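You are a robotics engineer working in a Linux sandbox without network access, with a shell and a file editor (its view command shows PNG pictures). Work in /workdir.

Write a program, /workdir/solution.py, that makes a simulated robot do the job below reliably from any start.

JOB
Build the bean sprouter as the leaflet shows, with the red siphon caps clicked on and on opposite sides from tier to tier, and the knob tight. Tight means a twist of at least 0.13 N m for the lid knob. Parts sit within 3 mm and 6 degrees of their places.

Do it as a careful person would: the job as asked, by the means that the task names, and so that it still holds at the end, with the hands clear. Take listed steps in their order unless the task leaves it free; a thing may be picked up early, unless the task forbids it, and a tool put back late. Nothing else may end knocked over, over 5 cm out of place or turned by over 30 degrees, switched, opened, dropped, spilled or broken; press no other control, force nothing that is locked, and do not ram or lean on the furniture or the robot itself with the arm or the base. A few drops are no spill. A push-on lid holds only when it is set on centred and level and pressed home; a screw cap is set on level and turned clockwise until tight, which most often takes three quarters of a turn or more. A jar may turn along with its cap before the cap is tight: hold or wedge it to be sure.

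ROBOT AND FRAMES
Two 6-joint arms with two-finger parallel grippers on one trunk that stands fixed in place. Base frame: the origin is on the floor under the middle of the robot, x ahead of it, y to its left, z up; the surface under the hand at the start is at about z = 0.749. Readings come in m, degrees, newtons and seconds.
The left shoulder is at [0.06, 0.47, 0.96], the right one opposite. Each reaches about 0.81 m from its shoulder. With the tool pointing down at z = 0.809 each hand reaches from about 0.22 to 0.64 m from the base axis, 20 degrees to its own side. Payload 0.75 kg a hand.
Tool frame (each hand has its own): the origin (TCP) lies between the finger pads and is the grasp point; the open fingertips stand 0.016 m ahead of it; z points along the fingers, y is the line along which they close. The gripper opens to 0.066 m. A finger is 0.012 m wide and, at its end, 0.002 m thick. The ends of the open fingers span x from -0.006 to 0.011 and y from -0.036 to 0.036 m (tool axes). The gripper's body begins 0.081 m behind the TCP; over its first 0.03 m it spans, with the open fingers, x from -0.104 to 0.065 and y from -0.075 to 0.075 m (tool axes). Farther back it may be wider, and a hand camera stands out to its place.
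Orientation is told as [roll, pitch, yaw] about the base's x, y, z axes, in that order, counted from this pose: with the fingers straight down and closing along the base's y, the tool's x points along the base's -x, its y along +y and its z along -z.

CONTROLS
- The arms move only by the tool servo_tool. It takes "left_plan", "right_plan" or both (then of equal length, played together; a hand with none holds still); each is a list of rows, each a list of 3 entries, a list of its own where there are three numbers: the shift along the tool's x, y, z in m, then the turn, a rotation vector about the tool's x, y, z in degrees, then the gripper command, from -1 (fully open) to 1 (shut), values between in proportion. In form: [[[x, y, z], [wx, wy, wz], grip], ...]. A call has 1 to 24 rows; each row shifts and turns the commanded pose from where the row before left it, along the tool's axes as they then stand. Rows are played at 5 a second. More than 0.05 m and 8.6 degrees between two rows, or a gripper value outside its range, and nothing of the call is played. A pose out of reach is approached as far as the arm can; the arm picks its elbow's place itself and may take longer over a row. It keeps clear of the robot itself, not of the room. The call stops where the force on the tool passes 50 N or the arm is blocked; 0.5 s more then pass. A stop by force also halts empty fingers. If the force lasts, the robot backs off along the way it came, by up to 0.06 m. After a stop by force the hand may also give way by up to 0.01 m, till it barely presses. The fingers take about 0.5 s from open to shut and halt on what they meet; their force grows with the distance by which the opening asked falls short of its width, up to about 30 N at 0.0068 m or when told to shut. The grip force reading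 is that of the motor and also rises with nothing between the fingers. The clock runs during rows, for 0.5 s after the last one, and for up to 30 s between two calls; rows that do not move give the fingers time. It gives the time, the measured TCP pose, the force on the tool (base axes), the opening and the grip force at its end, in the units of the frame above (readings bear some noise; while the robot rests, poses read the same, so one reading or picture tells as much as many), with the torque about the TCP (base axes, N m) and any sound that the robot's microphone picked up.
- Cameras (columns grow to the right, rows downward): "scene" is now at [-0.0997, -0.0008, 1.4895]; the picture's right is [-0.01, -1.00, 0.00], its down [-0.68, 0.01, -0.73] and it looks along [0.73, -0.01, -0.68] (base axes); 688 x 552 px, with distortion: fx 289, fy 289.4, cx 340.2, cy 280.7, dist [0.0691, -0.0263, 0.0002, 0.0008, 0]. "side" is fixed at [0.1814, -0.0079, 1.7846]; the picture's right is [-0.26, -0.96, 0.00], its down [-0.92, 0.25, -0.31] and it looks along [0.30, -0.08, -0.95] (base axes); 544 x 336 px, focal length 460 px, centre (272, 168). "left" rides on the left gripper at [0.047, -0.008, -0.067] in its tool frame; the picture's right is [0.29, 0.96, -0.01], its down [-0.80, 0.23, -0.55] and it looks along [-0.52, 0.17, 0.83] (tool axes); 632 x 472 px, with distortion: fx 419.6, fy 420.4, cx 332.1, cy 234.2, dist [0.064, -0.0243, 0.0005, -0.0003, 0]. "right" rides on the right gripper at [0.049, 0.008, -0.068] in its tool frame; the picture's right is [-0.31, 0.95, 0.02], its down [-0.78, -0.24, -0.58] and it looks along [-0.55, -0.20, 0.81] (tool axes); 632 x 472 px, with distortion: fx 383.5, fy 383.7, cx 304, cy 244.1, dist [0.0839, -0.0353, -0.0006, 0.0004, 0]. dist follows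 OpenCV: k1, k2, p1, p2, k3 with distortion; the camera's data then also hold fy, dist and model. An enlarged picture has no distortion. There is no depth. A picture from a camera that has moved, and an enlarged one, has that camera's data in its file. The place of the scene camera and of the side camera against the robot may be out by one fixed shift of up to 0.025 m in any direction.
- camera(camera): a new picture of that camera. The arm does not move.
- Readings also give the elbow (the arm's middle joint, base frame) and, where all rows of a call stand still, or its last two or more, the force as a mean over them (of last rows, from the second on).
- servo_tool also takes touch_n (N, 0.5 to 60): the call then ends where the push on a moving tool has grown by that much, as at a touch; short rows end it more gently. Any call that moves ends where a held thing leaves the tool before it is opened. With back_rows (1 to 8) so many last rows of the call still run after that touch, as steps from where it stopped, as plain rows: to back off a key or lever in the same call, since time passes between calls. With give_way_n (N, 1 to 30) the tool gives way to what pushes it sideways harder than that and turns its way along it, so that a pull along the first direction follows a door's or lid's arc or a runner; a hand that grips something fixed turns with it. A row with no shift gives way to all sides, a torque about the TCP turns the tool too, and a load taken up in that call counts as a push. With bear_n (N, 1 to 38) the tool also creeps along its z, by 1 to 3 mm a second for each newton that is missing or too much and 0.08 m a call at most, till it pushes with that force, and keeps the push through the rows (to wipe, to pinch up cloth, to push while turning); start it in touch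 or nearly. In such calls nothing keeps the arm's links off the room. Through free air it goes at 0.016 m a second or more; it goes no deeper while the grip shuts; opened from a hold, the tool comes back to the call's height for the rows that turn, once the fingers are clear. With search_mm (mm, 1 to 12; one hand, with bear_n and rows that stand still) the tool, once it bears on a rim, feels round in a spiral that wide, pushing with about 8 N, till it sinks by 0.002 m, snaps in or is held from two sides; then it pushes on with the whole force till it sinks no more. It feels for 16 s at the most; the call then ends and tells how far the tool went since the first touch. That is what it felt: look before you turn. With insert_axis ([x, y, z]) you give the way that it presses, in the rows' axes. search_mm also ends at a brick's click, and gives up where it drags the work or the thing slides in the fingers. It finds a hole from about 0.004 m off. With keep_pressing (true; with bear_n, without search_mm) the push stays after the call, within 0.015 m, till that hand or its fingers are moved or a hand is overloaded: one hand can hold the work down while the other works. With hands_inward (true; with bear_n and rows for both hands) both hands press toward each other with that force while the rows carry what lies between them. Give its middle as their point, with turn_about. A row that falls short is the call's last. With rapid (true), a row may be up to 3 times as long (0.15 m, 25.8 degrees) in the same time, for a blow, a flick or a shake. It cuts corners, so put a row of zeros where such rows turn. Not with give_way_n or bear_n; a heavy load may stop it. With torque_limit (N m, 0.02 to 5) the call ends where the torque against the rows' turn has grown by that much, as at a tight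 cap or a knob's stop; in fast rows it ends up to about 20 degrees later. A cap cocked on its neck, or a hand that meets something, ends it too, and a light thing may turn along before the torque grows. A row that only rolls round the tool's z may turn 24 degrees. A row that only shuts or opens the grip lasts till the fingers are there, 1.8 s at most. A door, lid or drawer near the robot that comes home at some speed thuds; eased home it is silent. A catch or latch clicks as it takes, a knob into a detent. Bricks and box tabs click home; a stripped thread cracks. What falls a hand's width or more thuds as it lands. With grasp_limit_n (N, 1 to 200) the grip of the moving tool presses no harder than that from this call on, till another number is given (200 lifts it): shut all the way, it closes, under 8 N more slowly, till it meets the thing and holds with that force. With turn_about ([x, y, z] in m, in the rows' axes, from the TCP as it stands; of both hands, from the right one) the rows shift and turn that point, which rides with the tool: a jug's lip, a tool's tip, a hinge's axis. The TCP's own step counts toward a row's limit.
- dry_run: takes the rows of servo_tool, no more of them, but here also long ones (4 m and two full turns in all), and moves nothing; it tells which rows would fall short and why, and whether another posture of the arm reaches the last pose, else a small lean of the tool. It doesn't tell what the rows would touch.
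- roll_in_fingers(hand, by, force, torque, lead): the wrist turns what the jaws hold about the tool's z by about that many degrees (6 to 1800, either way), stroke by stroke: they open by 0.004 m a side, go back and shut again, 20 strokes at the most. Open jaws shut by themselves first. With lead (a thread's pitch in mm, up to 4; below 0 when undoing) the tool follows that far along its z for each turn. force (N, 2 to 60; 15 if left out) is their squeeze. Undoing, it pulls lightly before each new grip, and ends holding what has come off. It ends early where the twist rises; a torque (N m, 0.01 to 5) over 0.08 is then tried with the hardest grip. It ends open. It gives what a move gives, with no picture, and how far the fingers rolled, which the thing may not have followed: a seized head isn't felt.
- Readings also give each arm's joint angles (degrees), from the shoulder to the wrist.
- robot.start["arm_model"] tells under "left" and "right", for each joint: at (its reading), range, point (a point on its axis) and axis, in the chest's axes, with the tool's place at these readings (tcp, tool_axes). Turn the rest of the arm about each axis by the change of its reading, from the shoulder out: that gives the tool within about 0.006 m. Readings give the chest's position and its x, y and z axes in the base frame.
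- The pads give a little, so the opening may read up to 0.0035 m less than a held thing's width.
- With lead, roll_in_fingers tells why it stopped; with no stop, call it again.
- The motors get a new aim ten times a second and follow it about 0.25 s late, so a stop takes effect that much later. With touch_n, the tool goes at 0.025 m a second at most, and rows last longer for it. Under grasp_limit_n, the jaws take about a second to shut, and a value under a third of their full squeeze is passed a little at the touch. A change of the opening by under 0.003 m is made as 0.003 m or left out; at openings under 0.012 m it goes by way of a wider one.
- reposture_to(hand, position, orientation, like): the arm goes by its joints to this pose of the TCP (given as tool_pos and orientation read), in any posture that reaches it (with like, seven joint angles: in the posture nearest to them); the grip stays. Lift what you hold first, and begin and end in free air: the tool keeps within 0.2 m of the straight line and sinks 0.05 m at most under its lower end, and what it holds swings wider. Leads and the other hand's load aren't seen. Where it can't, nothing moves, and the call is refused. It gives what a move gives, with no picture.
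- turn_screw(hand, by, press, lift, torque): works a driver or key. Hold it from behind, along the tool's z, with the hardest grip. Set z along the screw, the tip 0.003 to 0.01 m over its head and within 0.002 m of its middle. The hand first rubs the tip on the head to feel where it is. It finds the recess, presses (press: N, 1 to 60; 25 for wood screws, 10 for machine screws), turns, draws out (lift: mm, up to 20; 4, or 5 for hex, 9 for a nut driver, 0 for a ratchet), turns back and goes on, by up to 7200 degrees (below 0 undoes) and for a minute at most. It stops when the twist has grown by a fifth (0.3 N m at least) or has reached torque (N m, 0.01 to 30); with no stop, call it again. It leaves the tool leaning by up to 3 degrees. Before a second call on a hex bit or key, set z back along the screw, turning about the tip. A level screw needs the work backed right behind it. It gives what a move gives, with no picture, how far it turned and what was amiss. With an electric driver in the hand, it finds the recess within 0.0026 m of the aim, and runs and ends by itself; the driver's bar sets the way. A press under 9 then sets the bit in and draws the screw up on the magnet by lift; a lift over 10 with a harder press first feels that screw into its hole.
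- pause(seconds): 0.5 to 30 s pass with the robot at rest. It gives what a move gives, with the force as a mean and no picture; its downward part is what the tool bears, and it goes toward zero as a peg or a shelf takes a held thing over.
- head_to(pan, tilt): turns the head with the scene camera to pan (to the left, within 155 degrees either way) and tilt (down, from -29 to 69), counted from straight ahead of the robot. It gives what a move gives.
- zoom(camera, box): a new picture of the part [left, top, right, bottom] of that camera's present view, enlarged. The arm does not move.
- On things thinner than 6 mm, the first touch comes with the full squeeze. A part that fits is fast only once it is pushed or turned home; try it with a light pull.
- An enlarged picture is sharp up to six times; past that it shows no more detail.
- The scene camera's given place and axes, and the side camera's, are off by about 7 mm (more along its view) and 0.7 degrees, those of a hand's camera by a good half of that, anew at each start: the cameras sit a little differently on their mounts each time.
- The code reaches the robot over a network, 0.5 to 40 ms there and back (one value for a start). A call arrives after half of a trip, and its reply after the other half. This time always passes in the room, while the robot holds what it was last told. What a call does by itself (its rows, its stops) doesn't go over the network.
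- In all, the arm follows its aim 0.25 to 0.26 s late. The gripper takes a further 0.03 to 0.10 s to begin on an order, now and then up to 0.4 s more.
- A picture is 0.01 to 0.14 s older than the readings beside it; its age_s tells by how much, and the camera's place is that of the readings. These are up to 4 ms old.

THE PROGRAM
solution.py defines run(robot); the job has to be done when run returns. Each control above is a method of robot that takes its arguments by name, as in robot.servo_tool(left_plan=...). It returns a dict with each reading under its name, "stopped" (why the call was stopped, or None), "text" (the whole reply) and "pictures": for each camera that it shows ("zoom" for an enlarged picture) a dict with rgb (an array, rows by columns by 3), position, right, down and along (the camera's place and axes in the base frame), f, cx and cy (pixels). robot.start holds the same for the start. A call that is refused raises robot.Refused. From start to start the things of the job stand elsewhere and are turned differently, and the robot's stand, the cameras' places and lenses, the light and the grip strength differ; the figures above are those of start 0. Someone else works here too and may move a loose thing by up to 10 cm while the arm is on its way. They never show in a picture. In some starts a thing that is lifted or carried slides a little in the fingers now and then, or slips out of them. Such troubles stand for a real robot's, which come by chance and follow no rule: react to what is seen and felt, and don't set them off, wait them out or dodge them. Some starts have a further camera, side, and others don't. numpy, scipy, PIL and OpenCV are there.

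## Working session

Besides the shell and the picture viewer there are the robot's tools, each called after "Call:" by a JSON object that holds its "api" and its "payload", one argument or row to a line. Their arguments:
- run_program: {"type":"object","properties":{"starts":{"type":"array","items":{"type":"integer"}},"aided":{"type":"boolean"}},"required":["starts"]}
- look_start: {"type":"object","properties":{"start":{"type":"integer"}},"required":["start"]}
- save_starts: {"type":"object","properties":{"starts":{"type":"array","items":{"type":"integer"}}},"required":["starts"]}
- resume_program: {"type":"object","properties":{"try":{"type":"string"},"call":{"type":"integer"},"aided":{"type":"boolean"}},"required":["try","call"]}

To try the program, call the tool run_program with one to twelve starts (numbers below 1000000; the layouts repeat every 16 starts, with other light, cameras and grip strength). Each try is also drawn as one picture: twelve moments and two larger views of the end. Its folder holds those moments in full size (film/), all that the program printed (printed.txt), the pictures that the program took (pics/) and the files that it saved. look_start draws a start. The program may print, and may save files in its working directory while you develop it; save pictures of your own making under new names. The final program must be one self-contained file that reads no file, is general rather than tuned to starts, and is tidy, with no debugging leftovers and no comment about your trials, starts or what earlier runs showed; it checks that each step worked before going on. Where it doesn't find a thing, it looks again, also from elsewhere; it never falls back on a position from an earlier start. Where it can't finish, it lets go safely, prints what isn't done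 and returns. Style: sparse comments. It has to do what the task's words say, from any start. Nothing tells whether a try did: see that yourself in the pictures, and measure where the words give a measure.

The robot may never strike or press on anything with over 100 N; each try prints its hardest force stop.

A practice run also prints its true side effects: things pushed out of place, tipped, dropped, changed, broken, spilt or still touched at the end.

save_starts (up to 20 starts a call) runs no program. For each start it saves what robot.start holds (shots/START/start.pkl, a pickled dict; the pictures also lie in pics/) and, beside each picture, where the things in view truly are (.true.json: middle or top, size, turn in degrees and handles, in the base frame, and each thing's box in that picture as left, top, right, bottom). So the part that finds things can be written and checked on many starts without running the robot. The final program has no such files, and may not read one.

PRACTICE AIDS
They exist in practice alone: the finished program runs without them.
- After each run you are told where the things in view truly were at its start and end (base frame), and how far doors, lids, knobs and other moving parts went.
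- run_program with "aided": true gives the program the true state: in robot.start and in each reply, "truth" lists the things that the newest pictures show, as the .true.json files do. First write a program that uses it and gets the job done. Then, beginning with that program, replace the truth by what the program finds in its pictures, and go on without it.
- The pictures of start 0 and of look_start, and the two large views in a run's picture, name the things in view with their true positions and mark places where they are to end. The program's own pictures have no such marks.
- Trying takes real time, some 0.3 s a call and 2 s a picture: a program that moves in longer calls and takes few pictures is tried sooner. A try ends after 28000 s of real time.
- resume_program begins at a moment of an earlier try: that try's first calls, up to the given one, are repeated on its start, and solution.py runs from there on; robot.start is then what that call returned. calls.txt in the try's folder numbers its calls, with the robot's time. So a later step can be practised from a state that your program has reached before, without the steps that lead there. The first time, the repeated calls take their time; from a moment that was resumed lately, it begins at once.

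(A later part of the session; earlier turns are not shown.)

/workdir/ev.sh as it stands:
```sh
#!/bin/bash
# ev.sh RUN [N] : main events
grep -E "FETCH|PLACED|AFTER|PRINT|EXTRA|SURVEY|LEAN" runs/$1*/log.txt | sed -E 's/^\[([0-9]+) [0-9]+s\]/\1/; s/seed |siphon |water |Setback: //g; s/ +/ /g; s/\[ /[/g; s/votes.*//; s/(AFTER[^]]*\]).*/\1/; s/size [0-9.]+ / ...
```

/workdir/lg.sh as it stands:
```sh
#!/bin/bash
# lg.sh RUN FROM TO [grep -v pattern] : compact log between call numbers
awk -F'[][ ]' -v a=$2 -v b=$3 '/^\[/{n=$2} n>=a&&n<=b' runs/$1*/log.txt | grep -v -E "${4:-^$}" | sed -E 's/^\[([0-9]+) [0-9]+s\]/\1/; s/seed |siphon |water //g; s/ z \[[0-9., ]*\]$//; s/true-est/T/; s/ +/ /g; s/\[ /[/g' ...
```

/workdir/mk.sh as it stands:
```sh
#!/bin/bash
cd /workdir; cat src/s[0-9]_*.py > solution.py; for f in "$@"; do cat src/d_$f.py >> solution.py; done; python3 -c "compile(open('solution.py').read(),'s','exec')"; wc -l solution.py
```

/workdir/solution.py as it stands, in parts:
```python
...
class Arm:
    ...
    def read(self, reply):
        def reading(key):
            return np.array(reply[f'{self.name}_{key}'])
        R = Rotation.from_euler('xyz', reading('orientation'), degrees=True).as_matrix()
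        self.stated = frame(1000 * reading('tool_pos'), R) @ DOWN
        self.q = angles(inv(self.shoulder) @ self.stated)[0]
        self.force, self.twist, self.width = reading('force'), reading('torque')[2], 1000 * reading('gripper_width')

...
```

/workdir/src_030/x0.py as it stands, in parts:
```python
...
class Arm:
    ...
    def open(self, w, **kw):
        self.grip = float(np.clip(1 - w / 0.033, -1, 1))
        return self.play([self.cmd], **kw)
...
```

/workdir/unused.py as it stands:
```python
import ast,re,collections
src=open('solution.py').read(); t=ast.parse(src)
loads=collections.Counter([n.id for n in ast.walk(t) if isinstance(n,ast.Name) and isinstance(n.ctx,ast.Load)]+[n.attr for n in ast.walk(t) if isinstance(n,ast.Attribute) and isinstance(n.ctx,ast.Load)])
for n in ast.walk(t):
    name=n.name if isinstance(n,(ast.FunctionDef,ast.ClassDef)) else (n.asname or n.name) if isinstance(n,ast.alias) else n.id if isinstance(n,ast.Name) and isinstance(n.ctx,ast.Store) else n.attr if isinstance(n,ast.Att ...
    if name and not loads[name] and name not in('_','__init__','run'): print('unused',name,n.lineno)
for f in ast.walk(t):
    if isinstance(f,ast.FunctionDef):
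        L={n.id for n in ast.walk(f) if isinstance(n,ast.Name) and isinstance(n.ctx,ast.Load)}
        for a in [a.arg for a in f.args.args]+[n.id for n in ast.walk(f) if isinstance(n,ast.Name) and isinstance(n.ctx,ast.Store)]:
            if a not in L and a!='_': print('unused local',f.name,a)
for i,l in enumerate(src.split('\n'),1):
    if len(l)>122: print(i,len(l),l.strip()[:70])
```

```bash
cd /workdir && W=330 ./lg.sh 038_start70 72 97; ./ev.sh 038_start70 40 100 | grep FETCH; grep -h "PLACED seed tray" runs/03[0178]*/log.txt | awk -F'[][]' '{split($2,n," "); split($4,a," "); if (n[1]<140) printf "%.1f,%.1f,%.1f; ", a[1],a[2],a[3]}'
```

```text
72 v72 left tray held q1.00 s0.07 z0.6 [0.21 -0.26 -0.31 -0.2 -0.06 0.07] T [0.1 -3.5 1.3] yaw -0.1 tilt 0/0.2
72 width 1.6 MEM ['239232', '239232']
74 v74 scene basin q1.00 s0.44 z0.5 [0.17 -0.04 -0.42 0.01 -0.02 -0.02] T [-3.5 -3.9 3. ] yaw -0.4 tilt 0/0.0
74 v74 scene tray held q1.00 s0.61 z0.7 [-0.26 -0.62 0.98 0.3 0.14 0.02] T [-3.3 -3.8 2.8] yaw -0.5 tilt 0/0.5
74 v74 scene basin q1.00 s0.44 z0.6 [0.36 -0.02 -0.44 0.01 -0.02 -0.01] T [-3.3 -4. 3. ] yaw -0.4 tilt 0/0.0
75 v75 left tray held q1.00 s0.07 z0.7 [-0.03 -0.3 -0.49 -0.07 -0.04 0.03] T [-3.8 -3.7 1.7] yaw -0.5 tilt 0/0.2
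78 lower (0.1,-0.2,20.8|0.2|2N3) (0.7,-0.3,10.2|0.1|1N2) (0.3,0.1,-0.1|0.2|0N2)
79 v79 scene basin q1.00 s0.37 z0.4 [0.29 0.02 -0.26 0. -0.01 -0. ] T [-3.3 -4. 3. ] yaw -0.4 tilt 0/0.0
79 v79 scene tray held q1.00 s0.60 z0.5 [-0.08 0.34 -0.01 0. -0.03 -0.03] T [-3.6 -4.1 2. ] yaw -0.5 tilt 0/0.1
79 v79 scene basin q1.00 s0.37 z0.8 [0.37 -0.01 -0.33 0.01 -0.02 0. ] T [-3.2 -4. 3.1] yaw -0.4 tilt 0/0.0
80 v80 left tray held q1.00 s0.07 z0.5 [0.03 -0.31 -0.46 -0.06 -0.02 0. ] T [-3.3 -4.1 1.9] yaw -0.5 tilt 0/0.2
82 lower (-0.0,-0.4,2.4|0.3|2N2) (-0.4,0.7,-0.5|0.5|2N1)
84 settle (0.3,1.8,6.9|0.3|0N8) (0.1,-0.3,7.0|0.4|0N9)
91 lower (-0.0,-1.6,12.9|0.4|1N3) (0.0,-0.6,10.1|0.4|5N4) (0.0,-0.1,8.3|0.3|3N1) (0.2,-0.4,8.1|0.4|4N1) (0.5,-0.5,7.1|0.5|6N1) (1.0,-0.8,6.4|0.6|6N0) (1.2,-0.9,6.3|0.8|13N0)
91 PLACED tray [1.41 -0.87 0.84 -0.61 -0.38 0.23] slip [-0.23 0.08 -0.64 0.11 0.08 -0.25]
96 v96 scene basin q1.00 s0.34 z0.4 [0.4 -0.21 -0.17 0. -0.01 0.16] T [-3.2 -4. 3.1] yaw -0.4 tilt 0/0.0
97 v96 scene tray q1.00 s0.88 z5.1 [-0.84 -0.82 3.58 -0.15 2.39 -0.13] T [-3.4 -5.8 6. ] yaw -0.6 tilt 3/0.0
97 v96 scene tray q1.00 s0.88 z2.2 [-0.78 -0.47 4.05 -0.03 3.27 -0.35] T [-3.4 -5.8 6. ] yaw -0.6 tilt 3/0.0
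97 v97 left tray q1.00 s0.50 z1.3 [0.32 0.43 -1.03 0.03 -0.19 -0.09] T [-3.9 -3.8 1.9] yaw -0.2 tilt 3/3.3
97 LEAN sits tray False [0.76 -0.81 3.48 -3.26 -0.11 -0.38]
58 FETCH tray [308.8 291.8 816.0] left cost 0.1 [53.9 -3. -4.0] lean 0.0 
0.6,-1.0,1.6; 0.2,-0.9,1.6; 0.0,-0.5,1.2; 0.7,-0.6,-0.1; 0.8,-0.2,0.9; 0.6,-1.0,0.7; 0.7,-0.2,1.1; 0.2,-0.4,0.7; 1.2,-0.1,1.1; 1.1,0.6,1.9; 0.5,-0.4,1.4; 0.0,-0.5,0.9; 1.9,-1.1,0.6; 1.2,-0.5,1.4; 1.8,-0.3,0.5; -0.0,0.4,0.3; 0.5,-0.5,0.9; 1.4,-0.9,0.8; 0.8,-0.2,0.6; 0.8,-0.6,0.8; -0.1,0.3,1.8; 0.5,-0.4,1.0; 0.8,-0.5,0.8; 
```

```bash
cd /workdir && ./mk.sh && python3 unused.py; wc solution.py; python3 -c "import ast;ast.parse(open('solution.py').read())"; grep -n -i -E "truth|open\(|\.save|pickle|debug|LOG" solution.py | head; cp solution.py solution_039_clean.py; rm -rf src_039; cp -r src src_039; ls
```

```text
1447 solution.py
unused local trace self
unused local in_view self
unused local spout_votes self
unused local stand self
unused local looks_right self
 1447  8118 68382 solution.py
989:    brightness = np.log(cv2.medianBlur(view.tints['white'][at], 5) + 5)
992:    even = cv2.morphologyEx(brightness, cv2.MORPH_GRADIENT, np.ones((3, 3))) < 0.12
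b1.py
bd.py
c1.pkl
c1.py
c2.py
c3.py
ed.py
ev.sh
f1.py
f2.py
f3.py
f4.py
g1.pkl
g1.py
g2.py
g3.pkl
g3.py
g4.py
g5.py
k1.py
k12.pkl
k2.py
k3.py
k4.py
k6.pkl
lg.sh
lib.py
look.py
mk.sh
mont.py
p1.py
p2.py
pics
rel.py
runs
sb.py
shots
sl.sh
solution.py
solution_021_clean.py
solution_025_clean.py
solution_027_clean.py
solution_039_clean.py
src
src_019
src_021
src_022
src_027
src_030
src_039
start0
t1.py
t2.py
t3.py
tw.sh
u1.py
u2.pkl
u2.py
unused.py
vw.py
w1.py
w2.py
w3.py
w4.py
w5.py
```

Call:
{"api": "run_program", "payload": {
  "starts": [120,121,122,123,124,125,126,127,128,129,130,131]
}}

```text
start 120: the program ran to its end; ended at 782 s after 744 calls; force stops 0; side effects: none; picture: runs/039_start120/film.png
truly, at the start (base frame, m): sprouter basin middle [0.531, 0.052, 0.782], turned 104.0 degrees; seed tray middle [0.387, 0.336, 0.801], turned 97.0 degrees; seed divider middle [0.587, -0.273, 0.792], turned -62.0 degrees; seed tray middle [0.558, 0.35, 0.801], turned -160.0 degrees; seed divider middle [0.605, -0.317, 0.792], turned 106.0 degrees; seed tray middle [0.584, 0.199, 0.801], turned 96.0 degrees; seed divider middle [0.587, -0.374, 0.792], turned -76.0 degrees; water tank middle [0.431, 0.183, 0.801], turned 9.0 degrees; sprouter lid middle [0.416, -0.393, 0.795], turned -63.0 degrees; siphon cap middle [0.443, -0.212, 0.789], turned -12.0 degrees; siphon cap middle [0.427, -0.284, 0.789], turned -132.0 degrees; siphon cap middle [0.481, -0.216, 0.789], turned 102.0 degrees; siphon cap middle [0.467, -0.297, 0.789], turned -162.0 degrees; lid knob middle [0.556, -0.434, 0.789], turned -58.0 degrees; seed tray board middle [0.487, 0.268, 0.768], turned -84.0 degrees; fittings board middle [0.526, -0.341, 0.773], turned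 -94.0 degrees
truly, at the end (base frame, m): sprouter basin middle [0.396, -0.079, 0.782], turned 90.0 degrees; seed tray middle [0.395, -0.08, 0.897], turned 88.0 degrees; seed divider middle [0.395, -0.067, 0.86], turned -91.0 degrees; seed tray middle [0.395, -0.08, 0.86], turned -91.0 degrees; seed divider middle [0.395, -0.092, 0.897], turned 88.0 degrees; seed tray middle [0.395, -0.08, 0.823], turned 89.0 degrees; seed divider middle [0.396, -0.092, 0.823], turned -91.0 degrees; water tank middle [0.395, -0.08, 0.934], turned -92.0 degrees; sprouter lid middle [0.394, -0.081, 0.966], turned -3.0 degrees; siphon cap middle [0.396, -0.051, 0.894], turned 2.0 degrees; siphon cap middle [0.394, -0.109, 0.857], turned -115.0 degrees; siphon cap middle [0.393, -0.109, 0.931], turned 120.0 degrees; siphon cap middle [0.396, -0.051, 0.82], turned -134.0 degrees; lid knob middle [0.394, -0.081, 0.981], turned 168.0 degrees; kitchen scale tare button middle [0.392, 0.532, 0.776], slid to -0.0 (shut 0.0, open 0.002); kitchen scale middle [0.475, 0.592, 0.766], turned -86.0 degrees
truly, parts that move: kitchen scale tare button slides from 0 (shut) to 2 (open) mm: -0 at the start, -0 to -0 on the way, -0 at the end
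Setback: the divider is not where it was
Setback: no divider was found
The sprouter is built.

start 121: the program ran to its end; ended at 815 s after 799 calls; force stops 0; side effects: none; picture: runs/039_start121/film.png
truly, at the start (base frame, m): sprouter basin middle [0.469, -0.155, 0.777], turned -163.0 degrees; seed tray middle [0.515, 0.222, 0.795], turned 166.0 degrees; seed divider middle [0.543, -0.307, 0.787], turned 112.0 degrees; seed tray middle [0.387, 0.234, 0.795], turned -112.0 degrees; seed divider middle [0.513, -0.372, 0.787], turned 123.0 degrees; seed tray middle [0.515, 0.082, 0.795], turned -56.0 degrees; seed divider middle [0.55, -0.404, 0.787], turned 112.0 degrees; water tank middle [0.38, -0.457, 0.794], turned -129.0 degrees; sprouter lid middle [0.371, 0.085, 0.79], turned 93.0 degrees; siphon cap middle [0.335, -0.311, 0.784], turned -55.0 degrees; siphon cap middle [0.369, -0.357, 0.784], turned -11.0 degrees; siphon cap middle [0.405, -0.309, 0.784], turned 82.0 degrees; siphon cap middle [0.4, -0.338, 0.784], turned -21.0 degrees; lid knob middle [0.521, -0.492, 0.784], turned 59.0 degrees; seed tray board middle [0.451, 0.163, 0.764], turned -99.0 degrees; fittings board middle [0.46, -0.404, 0.769], turned -83.0 degrees
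truly, at the end (base frame, m): sprouter basin middle [0.355, -0.074, 0.777], turned 179.0 degrees; seed tray middle [0.355, -0.074, 0.884], turned 177.0 degrees; seed divider middle [0.344, -0.073, 0.849], turned 178.0 degrees; seed tray middle [0.355, -0.074, 0.815], turned 178.0 degrees; seed divider middle [0.367, -0.074, 0.815], turned 178.0 degrees; seed tray middle [0.355, -0.074, 0.849], turned -3.0 degrees; seed divider middle [0.367, -0.074, 0.884], turned 177.0 degrees; water tank middle [0.355, -0.074, 0.918], turned -4.0 degrees; sprouter lid middle [0.355, -0.074, 0.948], turned 85.0 degrees; siphon cap middle [0.328, -0.073, 0.812], turned -36.0 degrees; siphon cap middle [0.382, -0.076, 0.915], turned 13.0 degrees; siphon cap middle [0.382, -0.075, 0.846], turned 158.0 degrees; siphon cap middle [0.328, -0.072, 0.881], turned -12.0 degrees; lid knob middle [0.355, -0.074, 0.962], turned -166.0 degrees; kitchen scale tare button middle [0.351, 0.463, 0.773], slid to -0.0 (shut 0.0, open 0.002); kitchen scale middle [0.437, 0.518, 0.763], turned -90.0 degrees
truly, parts that move: kitchen scale tare button slides from 0 (shut) to 2 (open) mm: -0 at the start, -0 to -0 on the way, -0 at the end
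The sprouter is built.

start 122: the program ran to its end; ended at 766 s after 757 calls; force stops 0; side effects: none; picture: runs/039_start122/film.png
truly, at the start (base frame, m): sprouter basin middle [0.398, 0.054, 0.773], turned 128.0 degrees; seed tray middle [0.303, -0.273, 0.79], turned -179.0 degrees; seed divider middle [0.412, -0.14, 0.782], turned 109.0 degrees; seed tray middle [0.314, 0.391, 0.792], turned 165.0 degrees; seed divider middle [0.435, -0.198, 0.782], turned 87.0 degrees; seed tray middle [0.471, 0.334, 0.792], turned -100.0 degrees; seed divider middle [0.438, -0.237, 0.782], turned 61.0 degrees; water tank middle [0.417, 0.215, 0.792], turned 176.0 degrees; sprouter lid middle [0.297, 0.239, 0.787], turned 86.0 degrees; siphon cap middle [0.268, -0.108, 0.779], turned 35.0 degrees; siphon cap middle [0.252, -0.189, 0.779], turned -89.0 degrees; siphon cap middle [0.304, -0.138, 0.779], turned -60.0 degrees; siphon cap middle [0.306, -0.191, 0.779], turned 130.0 degrees; lid knob middle [0.4, -0.29, 0.779], turned -168.0 degrees; fittings board middle [0.356, -0.214, 0.764], turned -89.0 degrees; seed tray board middle [0.38, 0.293, 0.761], turned -100.0 degrees
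truly, at the end (base frame, m): sprouter basin middle [0.286, -0.008, 0.773], turned 87.0 degrees; seed tray middle [0.286, -0.008, 0.878], turned -95.0 degrees; seed divider middle [0.287, 0.004, 0.81], turned 86.0 degrees; seed tray middle [0.286, -0.008, 0.844], turned 86.0 degrees; seed divider middle [0.285, -0.02, 0.844], turned 86.0 degrees; seed tray middle [0.286, -0.008, 0.81], turned -94.0 degrees; seed divider middle [0.286, 0.003, 0.878], turned 85.0 degrees; water tank middle [0.286, -0.008, 0.912], turned 85.0 degrees; sprouter lid middle [0.286, -0.008, 0.941], turned 84.0 degrees; siphon cap middle [0.288, 0.018, 0.909], turned 56.0 degrees; siphon cap middle [0.284, -0.035, 0.807], turned -85.0 degrees; siphon cap middle [0.284, -0.035, 0.875], turned -61.0 degrees; siphon cap middle [0.288, 0.018, 0.841], turned 142.0 degrees; lid knob middle [0.286, -0.008, 0.955], turned -12.0 degrees; kitchen scale tare button middle [0.253, 0.634, 0.769], slid to -0.0 (shut 0.0, open 0.002); porridge oats box middle [0.508, -0.603, 0.861], turned -28.0 degrees
truly, parts that move: kitchen scale tare button slides from 0 (shut) to 2 (open) mm: -0 at the start, -0 to -0 on the way, -0 at the end
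Setback: the lid is not seen over the water tank
The sprouter is built.

start 123: the program ran to its end; ended at 770 s after 757 calls; force stops 0; side effects: none; picture: runs/039_start123/film.png
truly, at the start (base frame, m): sprouter basin middle [0.461, 0.086, 0.769], turned 45.0 degrees; seed tray middle [0.355, 0.299, 0.785], turned -72.0 degrees; seed divider middle [0.464, -0.182, 0.779], turned -119.0 degrees; seed tray middle [0.356, 0.469, 0.785], turned 4.0 degrees; seed divider middle [0.483, -0.238, 0.779], turned -117.0 degrees; seed tray middle [0.5, 0.297, 0.785], turned 172.0 degrees; seed divider middle [0.491, -0.293, 0.779], turned 74.0 degrees; water tank middle [0.485, 0.434, 0.785], turned 88.0 degrees; sprouter lid middle [0.335, -0.341, 0.781], turned 104.0 degrees; siphon cap middle [0.315, -0.175, 0.776], turned -7.0 degrees; siphon cap middle [0.314, -0.205, 0.776], turned 3.0 degrees; siphon cap middle [0.379, -0.158, 0.776], turned -169.0 degrees; siphon cap middle [0.373, -0.232, 0.776], turned 156.0 degrees; lid knob middle [0.501, -0.35, 0.776], turned -15.0 degrees; fittings board middle [0.415, -0.27, 0.76], turned -89.0 degrees; seed tray board middle [0.422, 0.385, 0.754], turned -90.0 degrees
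truly, at the end (base frame, m): sprouter basin middle [0.32, -0.03, 0.769], turned 0.0 degrees; seed tray middle [0.32, -0.03, 0.88], turned -93.0 degrees; seed divider middle [0.32, -0.042, 0.844], turned -92.0 degrees; seed tray middle [0.32, -0.03, 0.808], turned -91.0 degrees; seed divider middle [0.32, -0.018, 0.808], turned -91.0 degrees; seed tray middle [0.32, -0.03, 0.844], turned 88.0 degrees; seed divider middle [0.321, -0.018, 0.88], turned 87.0 degrees; water tank middle [0.32, -0.03, 0.916], turned 87.0 degrees; sprouter lid middle [0.32, -0.03, 0.947], turned 86.0 degrees; siphon cap middle [0.321, -0.002, 0.913], turned 1.0 degrees; siphon cap middle [0.321, -0.002, 0.841], turned 17.0 degrees; siphon cap middle [0.319, -0.058, 0.805], turned -155.0 degrees; siphon cap middle [0.318, -0.058, 0.877], turned 175.0 degrees; lid knob middle [0.32, -0.03, 0.962], turned 0.0 degrees; kitchen scale tare button middle [0.321, 0.595, 0.764], slid to -0.0 (shut 0.0, open 0.002); seed tray board middle [0.422, 0.385, 0.754], turned -90.0 degrees
truly, parts that move: kitchen scale tare button slides from 0 (shut) to 2 (open) mm: -0 at the start, -0 to -0 on the way, -0 at the end
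Setback: the basin is not where it was
The sprouter is built.

start 124: the program ran to its end; ended at 759 s after 734 calls; force stops 0; side effects: none; picture: runs/039_start124/film.png
truly, at the start (base frame, m): sprouter basin middle [0.434, 0.033, 0.773], turned 30.0 degrees; seed tray middle [0.316, -0.364, 0.791], turned -82.0 degrees; seed divider middle [0.437, -0.237, 0.783], turned -58.0 degrees; seed tray middle [0.386, 0.322, 0.793], turned -171.0 degrees; seed divider middle [0.429, -0.288, 0.783], turned 123.0 degrees; seed tray middle [0.54, 0.355, 0.793], turned 81.0 degrees; seed divider middle [0.432, -0.349, 0.783], turned 90.0 degrees; water tank middle [0.53, 0.204, 0.793], turned -72.0 degrees; sprouter lid middle [0.401, 0.192, 0.788], turned 102.0 degrees; siphon cap middle [0.237, -0.228, 0.78], turned -32.0 degrees; siphon cap middle [0.258, -0.267, 0.78], turned 123.0 degrees; siphon cap middle [0.31, -0.229, 0.78], turned 138.0 degrees; siphon cap middle [0.356, -0.255, 0.78], turned -36.0 degrees; lid knob middle [0.433, -0.404, 0.78], turned -10.0 degrees; seed tray board middle [0.465, 0.269, 0.761], turned -87.0 degrees; fittings board middle [0.378, -0.317, 0.764], turned -85.0 degrees
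truly, at the end (base frame, m): sprouter basin middle [0.297, -0.029, 0.773], turned -3.0 degrees; seed tray middle [0.297, -0.029, 0.848], turned -94.0 degrees; seed divider middle [0.298, -0.016, 0.848], turned -94.0 degrees; seed tray middle [0.296, -0.028, 0.812], turned 87.0 degrees; seed divider middle [0.296, -0.04, 0.883], turned 86.0 degrees; seed tray middle [0.297, -0.029, 0.883], turned 86.0 degrees; seed divider middle [0.295, -0.04, 0.812], turned 87.0 degrees; water tank middle [0.297, -0.029, 0.919], turned -95.0 degrees; sprouter lid middle [0.296, -0.029, 0.949], turned 84.0 degrees; siphon cap middle [0.294, -0.057, 0.916], turned -35.0 degrees; siphon cap middle [0.299, -0.001, 0.881], turned 132.0 degrees; siphon cap middle [0.295, -0.056, 0.845], turned 150.0 degrees; siphon cap middle [0.298, -0.001, 0.809], turned -13.0 degrees; lid knob middle [0.296, -0.029, 0.964], turned 131.0 degrees; kitchen scale tare button middle [0.402, 0.589, 0.769], slid to -0.0 (shut 0.0, open 0.002); porridge oats box middle [0.535, -0.647, 0.866], turned -57.0 degrees
truly, parts that move: kitchen scale tare button slides from 0 (shut) to 2 (open) mm: -0 at the start, -0 to -0 on the way, -0 at the end
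Setback: the basin is not where it was
The sprouter is built.

start 125: the program ran to its end; ended at 837 s after 834 calls; force stops 0; side effects: none; picture: runs/039_start125/film.png
truly, at the start (base frame, m): sprouter basin middle [0.43, -0.012, 0.777], turned 89.0 degrees; seed tray middle [0.478, 0.388, 0.794], turned -15.0 degrees; seed divider middle [0.451, -0.216, 0.786], turned 155.0 degrees; seed tray middle [0.307, 0.383, 0.794], turned 167.0 degrees; seed divider middle [0.48, -0.286, 0.786], turned 106.0 degrees; seed tray middle [0.468, 0.251, 0.794], turned 89.0 degrees; seed divider middle [0.475, -0.343, 0.786], turned -106.0 degrees; water tank middle [0.354, -0.392, 0.794], turned 89.0 degrees; sprouter lid middle [0.335, 0.241, 0.789], turned 17.0 degrees; siphon cap middle [0.295, -0.209, 0.784], turned -142.0 degrees; siphon cap middle [0.327, -0.266, 0.784], turned 137.0 degrees; siphon cap middle [0.348, -0.234, 0.784], turned 24.0 degrees; siphon cap middle [0.354, -0.28, 0.784], turned 101.0 degrees; lid knob middle [0.47, -0.388, 0.784], turned -112.0 degrees; fittings board middle [0.412, -0.31, 0.768], turned -81.0 degrees; seed tray board middle [0.406, 0.31, 0.764], turned -90.0 degrees
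truly, at the end (base frame, m): sprouter basin middle [0.29, -0.028, 0.777], turned 87.0 degrees; seed tray middle [0.289, -0.028, 0.814], turned -94.0 degrees; seed divider middle [0.288, -0.039, 0.849], turned -94.0 degrees; seed tray middle [0.289, -0.028, 0.883], turned -95.0 degrees; seed divider middle [0.291, -0.016, 0.883], turned 85.0 degrees; seed tray middle [0.289, -0.028, 0.849], turned 86.0 degrees; seed divider middle [0.29, -0.016, 0.814], turned -94.0 degrees; water tank middle [0.289, -0.028, 0.918], turned 84.0 degrees; sprouter lid middle [0.289, -0.028, 0.947], turned -7.0 degrees; siphon cap middle [0.288, -0.055, 0.811], turned -138.0 degrees; siphon cap middle [0.292, -0.001, 0.915], turned 159.0 degrees; siphon cap middle [0.291, -0.001, 0.846], turned 53.0 degrees; siphon cap middle [0.287, -0.055, 0.88], turned -172.0 degrees; lid knob middle [0.289, -0.028, 0.961], turned -9.0 degrees; kitchen scale tare button middle [0.278, 0.593, 0.773], slid to -0.0 (shut 0.0, open 0.002); kitchen scale middle [0.361, 0.652, 0.763], turned -87.0 degrees
truly, parts that move: kitchen scale tare button slides from 0 (shut) to 2 (open) mm: -0 at the start, -0 to -0 on the way, -0 at the end
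The sprouter is built.

start 126: the program ran to its end; ended at 860 s after 823 calls; force stops 0; side effects: none; picture: runs/039_start126/film.png
truly, at the start (base frame, m): sprouter basin middle [0.547, -0.011, 0.772], turned 46.0 degrees; seed tray middle [0.414, -0.349, 0.789], turned -116.0 degrees; seed divider middle [0.551, -0.214, 0.782], turned -101.0 degrees; seed tray middle [0.384, 0.343, 0.792], turned -146.0 degrees; seed divider middle [0.569, -0.283, 0.782], turned 88.0 degrees; seed tray middle [0.394, 0.18, 0.792], turned 7.0 degrees; seed divider middle [0.588, -0.32, 0.782], turned 73.0 degrees; water tank middle [0.548, 0.192, 0.792], turned -118.0 degrees; sprouter lid middle [0.535, 0.329, 0.787], turned -7.0 degrees; siphon cap middle [0.408, -0.202, 0.779], turned -47.0 degrees; siphon cap middle [0.39, -0.233, 0.779], turned -17.0 degrees; siphon cap middle [0.442, -0.218, 0.779], turned 146.0 degrees; siphon cap middle [0.448, -0.247, 0.779], turned -66.0 degrees; lid knob middle [0.554, -0.411, 0.779], turned -145.0 degrees; fittings board middle [0.497, -0.308, 0.764], turned -92.0 degrees; seed tray board middle [0.465, 0.268, 0.76], turned -89.0 degrees
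truly, at the end (base frame, m): sprouter basin middle [0.366, -0.06, 0.772], turned -4.0 degrees; seed tray middle [0.366, -0.061, 0.844], turned -94.0 degrees; seed divider middle [0.366, -0.071, 0.81], turned -94.0 degrees; seed tray middle [0.366, -0.061, 0.879], turned 85.0 degrees; seed divider middle [0.367, -0.049, 0.844], turned 86.0 degrees; seed tray middle [0.366, -0.06, 0.81], turned 86.0 degrees; seed divider middle [0.365, -0.072, 0.879], turned 85.0 degrees; water tank middle [0.366, -0.061, 0.913], turned -95.0 degrees; sprouter lid middle [0.365, -0.06, 0.943], turned -95.0 degrees; siphon cap middle [0.368, -0.034, 0.876], turned -80.0 degrees; siphon cap middle [0.368, -0.033, 0.807], turned 8.0 degrees; siphon cap middle [0.363, -0.087, 0.911], turned 160.0 degrees; siphon cap middle [0.364, -0.087, 0.841], turned -52.0 degrees; lid knob middle [0.365, -0.06, 0.957], turned 34.0 degrees; kitchen scale tare button middle [0.363, 0.53, 0.768], slid to -0.0 (shut 0.0, open 0.002); kitchen scale middle [0.445, 0.59, 0.758], turned -86.0 degrees
truly, parts that move: kitchen scale tare button slides from 0 (shut) to 2 (open) mm: -0 at the start, -0 to -0 on the way, -0 at the end
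The sprouter is built.

start 127: the program ran to its end; ended at 780 s after 755 calls; force stops 0; side effects: none; picture: runs/039_start127/film.png
truly, at the start (base frame, m): sprouter basin middle [0.454, -0.054, 0.777], turned 9.0 degrees; seed tray middle [0.385, 0.127, 0.796], turned 90.0 degrees; seed divider middle [0.503, -0.175, 0.786], turned 64.0 degrees; seed tray middle [0.356, 0.273, 0.796], turned -163.0 degrees; seed divider middle [0.524, -0.224, 0.786], turned 97.0 degrees; seed tray middle [0.502, 0.293, 0.796], turned 160.0 degrees; seed divider middle [0.53, -0.272, 0.786], turned 83.0 degrees; water tank middle [0.516, 0.149, 0.796], turned -156.0 degrees; sprouter lid middle [0.383, -0.322, 0.788], turned 177.0 degrees; siphon cap middle [0.356, -0.163, 0.783], turned 156.0 degrees; siphon cap middle [0.357, -0.232, 0.783], turned 128.0 degrees; siphon cap middle [0.403, -0.142, 0.783], turned -70.0 degrees; siphon cap middle [0.413, -0.201, 0.783], turned 159.0 degrees; lid knob middle [0.498, -0.342, 0.783], turned -89.0 degrees; fittings board middle [0.458, -0.259, 0.768], turned -83.0 degrees; seed tray board middle [0.44, 0.218, 0.765], turned -79.0 degrees
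truly, at the end (base frame, m): sprouter basin middle [0.339, -0.036, 0.777], turned -2.0 degrees; seed tray middle [0.339, -0.036, 0.813], turned -92.0 degrees; seed divider middle [0.339, -0.025, 0.813], turned 88.0 degrees; seed tray middle [0.338, -0.037, 0.88], turned -93.0 degrees; seed divider middle [0.337, -0.047, 0.847], turned 87.0 degrees; seed tray middle [0.338, -0.036, 0.847], turned 87.0 degrees; seed divider middle [0.338, -0.025, 0.88], turned 87.0 degrees; water tank middle [0.338, -0.036, 0.914], turned 86.0 degrees; sprouter lid middle [0.338, -0.036, 0.942], turned 176.0 degrees; siphon cap middle [0.339, -0.01, 0.911], turned 176.0 degrees; siphon cap middle [0.337, -0.063, 0.877], turned 140.0 degrees; siphon cap middle [0.338, -0.062, 0.81], turned -59.0 degrees; siphon cap middle [0.339, -0.01, 0.844], turned -174.0 degrees; lid knob middle [0.338, -0.036, 0.956], turned -94.0 degrees; kitchen scale tare button middle [0.348, 0.591, 0.773], slid to -0.0 (shut 0.0, open 0.002); kitchen scale middle [0.432, 0.648, 0.763], turned -89.0 degrees
truly, parts that move: kitchen scale tare button slides from 0 (shut) to 2 (open) mm: -0 at the start, -0 to -0 on the way, -0 at the end
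The sprouter is built.

start 128: the program ran to its end; ended at 772 s after 738 calls; force stops 0; side effects: none; picture: runs/039_start128/film.png
truly, at the start (base frame, m): sprouter basin middle [0.501, -0.119, 0.772], turned 106.0 degrees; seed tray middle [0.527, 0.276, 0.788], turned 31.0 degrees; seed divider middle [0.575, -0.252, 0.781], turned 95.0 degrees; seed tray middle [0.521, 0.121, 0.788], turned 91.0 degrees; seed divider middle [0.572, -0.319, 0.781], turned 103.0 degrees; seed tray middle [0.392, 0.121, 0.788], turned 176.0 degrees; seed divider middle [0.594, -0.377, 0.781], turned -128.0 degrees; water tank middle [0.445, -0.449, 0.789], turned -90.0 degrees; sprouter lid middle [0.371, 0.252, 0.783], turned -100.0 degrees; siphon cap middle [0.363, -0.284, 0.778], turned 17.0 degrees; siphon cap middle [0.392, -0.323, 0.778], turned -41.0 degrees; siphon cap middle [0.425, -0.274, 0.778], turned -115.0 degrees; siphon cap middle [0.437, -0.325, 0.778], turned 171.0 degrees; lid knob middle [0.562, -0.429, 0.778], turned 116.0 degrees; seed tray board middle [0.455, 0.195, 0.758], turned -96.0 degrees; fittings board middle [0.507, -0.362, 0.763], turned -77.0 degrees
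truly, at the end (base frame, m): sprouter basin middle [0.359, -0.067, 0.772], turned 87.0 degrees; seed tray middle [0.359, -0.068, 0.844], turned -94.0 degrees; seed divider middle [0.358, -0.079, 0.878], turned 85.0 degrees; seed tray middle [0.359, -0.068, 0.878], turned 85.0 degrees; seed divider middle [0.36, -0.056, 0.844], turned 86.0 degrees; seed tray middle [0.359, -0.067, 0.809], turned 86.0 degrees; seed divider middle [0.359, -0.079, 0.809], turned -94.0 degrees; water tank middle [0.358, -0.068, 0.913], turned -95.0 degrees; sprouter lid middle [0.359, -0.067, 0.942], turned -96.0 degrees; siphon cap middle [0.356, -0.094, 0.91], turned 40.0 degrees; siphon cap middle [0.361, -0.041, 0.806], turned -19.0 degrees; siphon cap middle [0.357, -0.095, 0.841], turned -97.0 degrees; siphon cap middle [0.361, -0.041, 0.875], turned -156.0 degrees; lid knob middle [0.359, -0.067, 0.956], turned 96.0 degrees; kitchen scale tare button middle [0.326, 0.412, 0.768], slid to -0.0 (shut 0.0, open 0.002); kitchen scale middle [0.396, 0.487, 0.758], turned -75.0 degrees
truly, parts that move: kitchen scale tare button slides from 0 (shut) to 2 (open) mm: -0 at the start, -0 to -0 on the way, -0 at the end
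The sprouter is built.

start 129: the program ran to its end; ended at 753 s after 727 calls; force stops 0; side effects: none; picture: runs/039_start129/film.png
truly, at the start (base frame, m): sprouter basin middle [0.448, -0.24, 0.77], turned 1.0 degrees; seed tray middle [0.418, 0.076, 0.789], turned -33.0 degrees; seed divider middle [0.512, -0.352, 0.779], turned -94.0 degrees; seed tray middle [0.43, 0.224, 0.789], turned -61.0 degrees; seed divider middle [0.527, -0.397, 0.779], turned 76.0 degrees; seed tray middle [0.596, 0.183, 0.789], turned -34.0 degrees; seed divider middle [0.509, -0.449, 0.779], turned 77.0 degrees; water tank middle [0.583, 0.03, 0.789], turned -104.0 degrees; sprouter lid middle [0.418, -0.5, 0.782], turned 159.0 degrees; siphon cap middle [0.324, -0.363, 0.777], turned -21.0 degrees; siphon cap middle [0.363, -0.391, 0.777], turned 33.0 degrees; siphon cap middle [0.387, -0.356, 0.777], turned 151.0 degrees; siphon cap middle [0.411, -0.393, 0.777], turned -73.0 degrees; lid knob middle [0.496, -0.532, 0.777], turned -26.0 degrees; fittings board middle [0.458, -0.45, 0.762], turned -84.0 degrees; seed tray board middle [0.511, 0.134, 0.759], turned -98.0 degrees
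truly, at the end (base frame, m): sprouter basin middle [0.366, -0.079, 0.77], turned -4.0 degrees; seed tray middle [0.364, -0.08, 0.874], turned 84.0 degrees; seed divider middle [0.365, -0.068, 0.84], turned -95.0 degrees; seed tray middle [0.365, -0.08, 0.807], turned 85.0 degrees; seed divider middle [0.364, -0.09, 0.807], turned 85.0 degrees; seed tray middle [0.365, -0.08, 0.84], turned -95.0 degrees; seed divider middle [0.363, -0.091, 0.874], turned 84.0 degrees; water tank middle [0.364, -0.08, 0.907], turned -96.0 degrees; sprouter lid middle [0.364, -0.079, 0.936], turned 173.0 degrees; siphon cap middle [0.361, -0.106, 0.904], turned 0.0 degrees; siphon cap middle [0.367, -0.054, 0.804], turned 67.0 degrees; siphon cap middle [0.362, -0.106, 0.837], turned 175.0 degrees; siphon cap middle [0.367, -0.054, 0.871], turned -34.0 degrees; lid knob middle [0.364, -0.079, 0.949], turned -140.0 degrees; kitchen scale tare button middle [0.437, 0.459, 0.767], slid to -0.0 (shut 0.0, open 0.002); fittings board middle [0.458, -0.45, 0.762], turned -84.0 degrees
truly, parts that move: kitchen scale tare button slides from 0 (shut) to 2 (open) mm: -0 at the start, -0 to -0 on the way, -0 at the end
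The sprouter is built.

start 130: the program ran to its end; ended at 799 s after 749 calls; force stops 0; side effects: none; picture: runs/039_start130/film.png
truly, at the start (base frame, m): sprouter basin middle [0.426, -0.062, 0.765], turned 164.0 degrees; seed tray middle [0.333, 0.175, 0.783], turned 70.0 degrees; seed divider middle [0.475, -0.224, 0.775], turned 86.0 degrees; seed tray middle [0.477, 0.322, 0.783], turned 158.0 degrees; seed divider middle [0.447, -0.279, 0.775], turned -52.0 degrees; seed tray middle [0.325, 0.323, 0.783], turned 98.0 degrees; seed divider middle [0.456, -0.353, 0.775], turned 89.0 degrees; water tank middle [0.485, 0.185, 0.783], turned -18.0 degrees; sprouter lid middle [0.326, -0.364, 0.778], turned 75.0 degrees; siphon cap middle [0.302, -0.17, 0.772], turned -86.0 degrees; siphon cap middle [0.288, -0.255, 0.772], turned -53.0 degrees; siphon cap middle [0.352, -0.178, 0.772], turned 95.0 degrees; siphon cap middle [0.37, -0.222, 0.772], turned -52.0 degrees; lid knob middle [0.46, -0.402, 0.772], turned 78.0 degrees; fittings board middle [0.395, -0.3, 0.756], turned -94.0 degrees; seed tray board middle [0.409, 0.248, 0.751], turned -97.0 degrees
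truly, at the end (base frame, m): sprouter basin middle [0.307, -0.03, 0.765], turned 178.0 degrees; seed tray middle [0.307, -0.031, 0.805], turned 88.0 degrees; seed divider middle [0.307, -0.042, 0.805], turned 88.0 degrees; seed tray middle [0.306, -0.031, 0.877], turned 87.0 degrees; seed divider middle [0.305, -0.043, 0.877], turned -93.0 degrees; seed tray middle [0.306, -0.031, 0.841], turned -93.0 degrees; seed divider middle [0.306, -0.019, 0.841], turned 87.0 degrees; water tank middle [0.306, -0.032, 0.914], turned -93.0 degrees; sprouter lid middle [0.306, -0.031, 0.944], turned 86.0 degrees; siphon cap middle [0.308, -0.003, 0.802], turned -75.0 degrees; siphon cap middle [0.305, -0.059, 0.838], turned -35.0 degrees; siphon cap middle [0.304, -0.06, 0.911], turned 113.0 degrees; siphon cap middle [0.307, -0.003, 0.874], turned -30.0 degrees; lid knob middle [0.306, -0.031, 0.959], turned 112.0 degrees; kitchen scale tare button middle [0.332, 0.543, 0.76], slid to -0.0 (shut 0.0, open 0.002); kitchen scale middle [0.42, 0.594, 0.75], turned -92.0 degrees
truly, parts that move: kitchen scale tare button slides from 0 (shut) to 2 (open) mm: -0 at the start, -0 to -0 on the way, -0 at the end
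The sprouter is built.

start 131: the program ran to its end; ended at 744 s after 720 calls; force stops 0; side effects: none; picture: runs/039_start131/film.png
truly, at the start (base frame, m): sprouter basin middle [0.507, -0.046, 0.764], turned -14.0 degrees; seed tray middle [0.531, 0.324, 0.782], turned 38.0 degrees; seed divider middle [0.514, -0.258, 0.773], turned 103.0 degrees; seed tray middle [0.377, 0.33, 0.782], turned 169.0 degrees; seed divider middle [0.503, -0.301, 0.773], turned 116.0 degrees; seed tray middle [0.499, 0.175, 0.782], turned 76.0 degrees; seed divider middle [0.493, -0.335, 0.773], turned 100.0 degrees; water tank middle [0.369, 0.198, 0.782], turned -9.0 degrees; sprouter lid middle [0.329, -0.394, 0.775], turned -86.0 degrees; siphon cap middle [0.346, -0.21, 0.77], turned -83.0 degrees; siphon cap middle [0.311, -0.289, 0.77], turned 73.0 degrees; siphon cap middle [0.385, -0.205, 0.77], turned -58.0 degrees; siphon cap middle [0.385, -0.255, 0.77], turned -119.0 degrees; lid knob middle [0.475, -0.433, 0.77], turned -171.0 degrees; fittings board middle [0.426, -0.331, 0.755], turned -95.0 degrees; seed tray board middle [0.447, 0.265, 0.751], turned -98.0 degrees
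truly, at the end (base frame, m): sprouter basin middle [0.318, -0.036, 0.764], turned -4.0 degrees; seed tray middle [0.317, -0.037, 0.835], turned -95.0 degrees; seed divider middle [0.317, -0.047, 0.801], turned 85.0 degrees; seed tray middle [0.318, -0.036, 0.801], turned 85.0 degrees; seed divider middle [0.319, -0.025, 0.835], turned 84.0 degrees; seed tray middle [0.317, -0.037, 0.87], turned 84.0 degrees; seed divider middle [0.315, -0.048, 0.87], turned 84.0 degrees; water tank middle [0.317, -0.037, 0.904], turned -96.0 degrees; sprouter lid middle [0.317, -0.037, 0.933], turned -6.0 degrees; siphon cap middle [0.32, -0.01, 0.867], turned -56.0 degrees; siphon cap middle [0.315, -0.063, 0.832], turned 87.0 degrees; siphon cap middle [0.314, -0.064, 0.901], turned -42.0 degrees; siphon cap middle [0.32, -0.01, 0.798], turned -95.0 degrees; lid knob middle [0.317, -0.037, 0.947], turned 60.0 degrees; kitchen scale tare button middle [0.37, 0.549, 0.76], slid to -0.0 (shut 0.0, open 0.002); kitchen scale middle [0.458, 0.601, 0.75], turned -92.0 degrees
truly, parts that move: kitchen scale tare button slides from 0 (shut) to 2 (open) mm: -0 at the start, -0 to -0 on the way, -0 at the end
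The sprouter is built.
```

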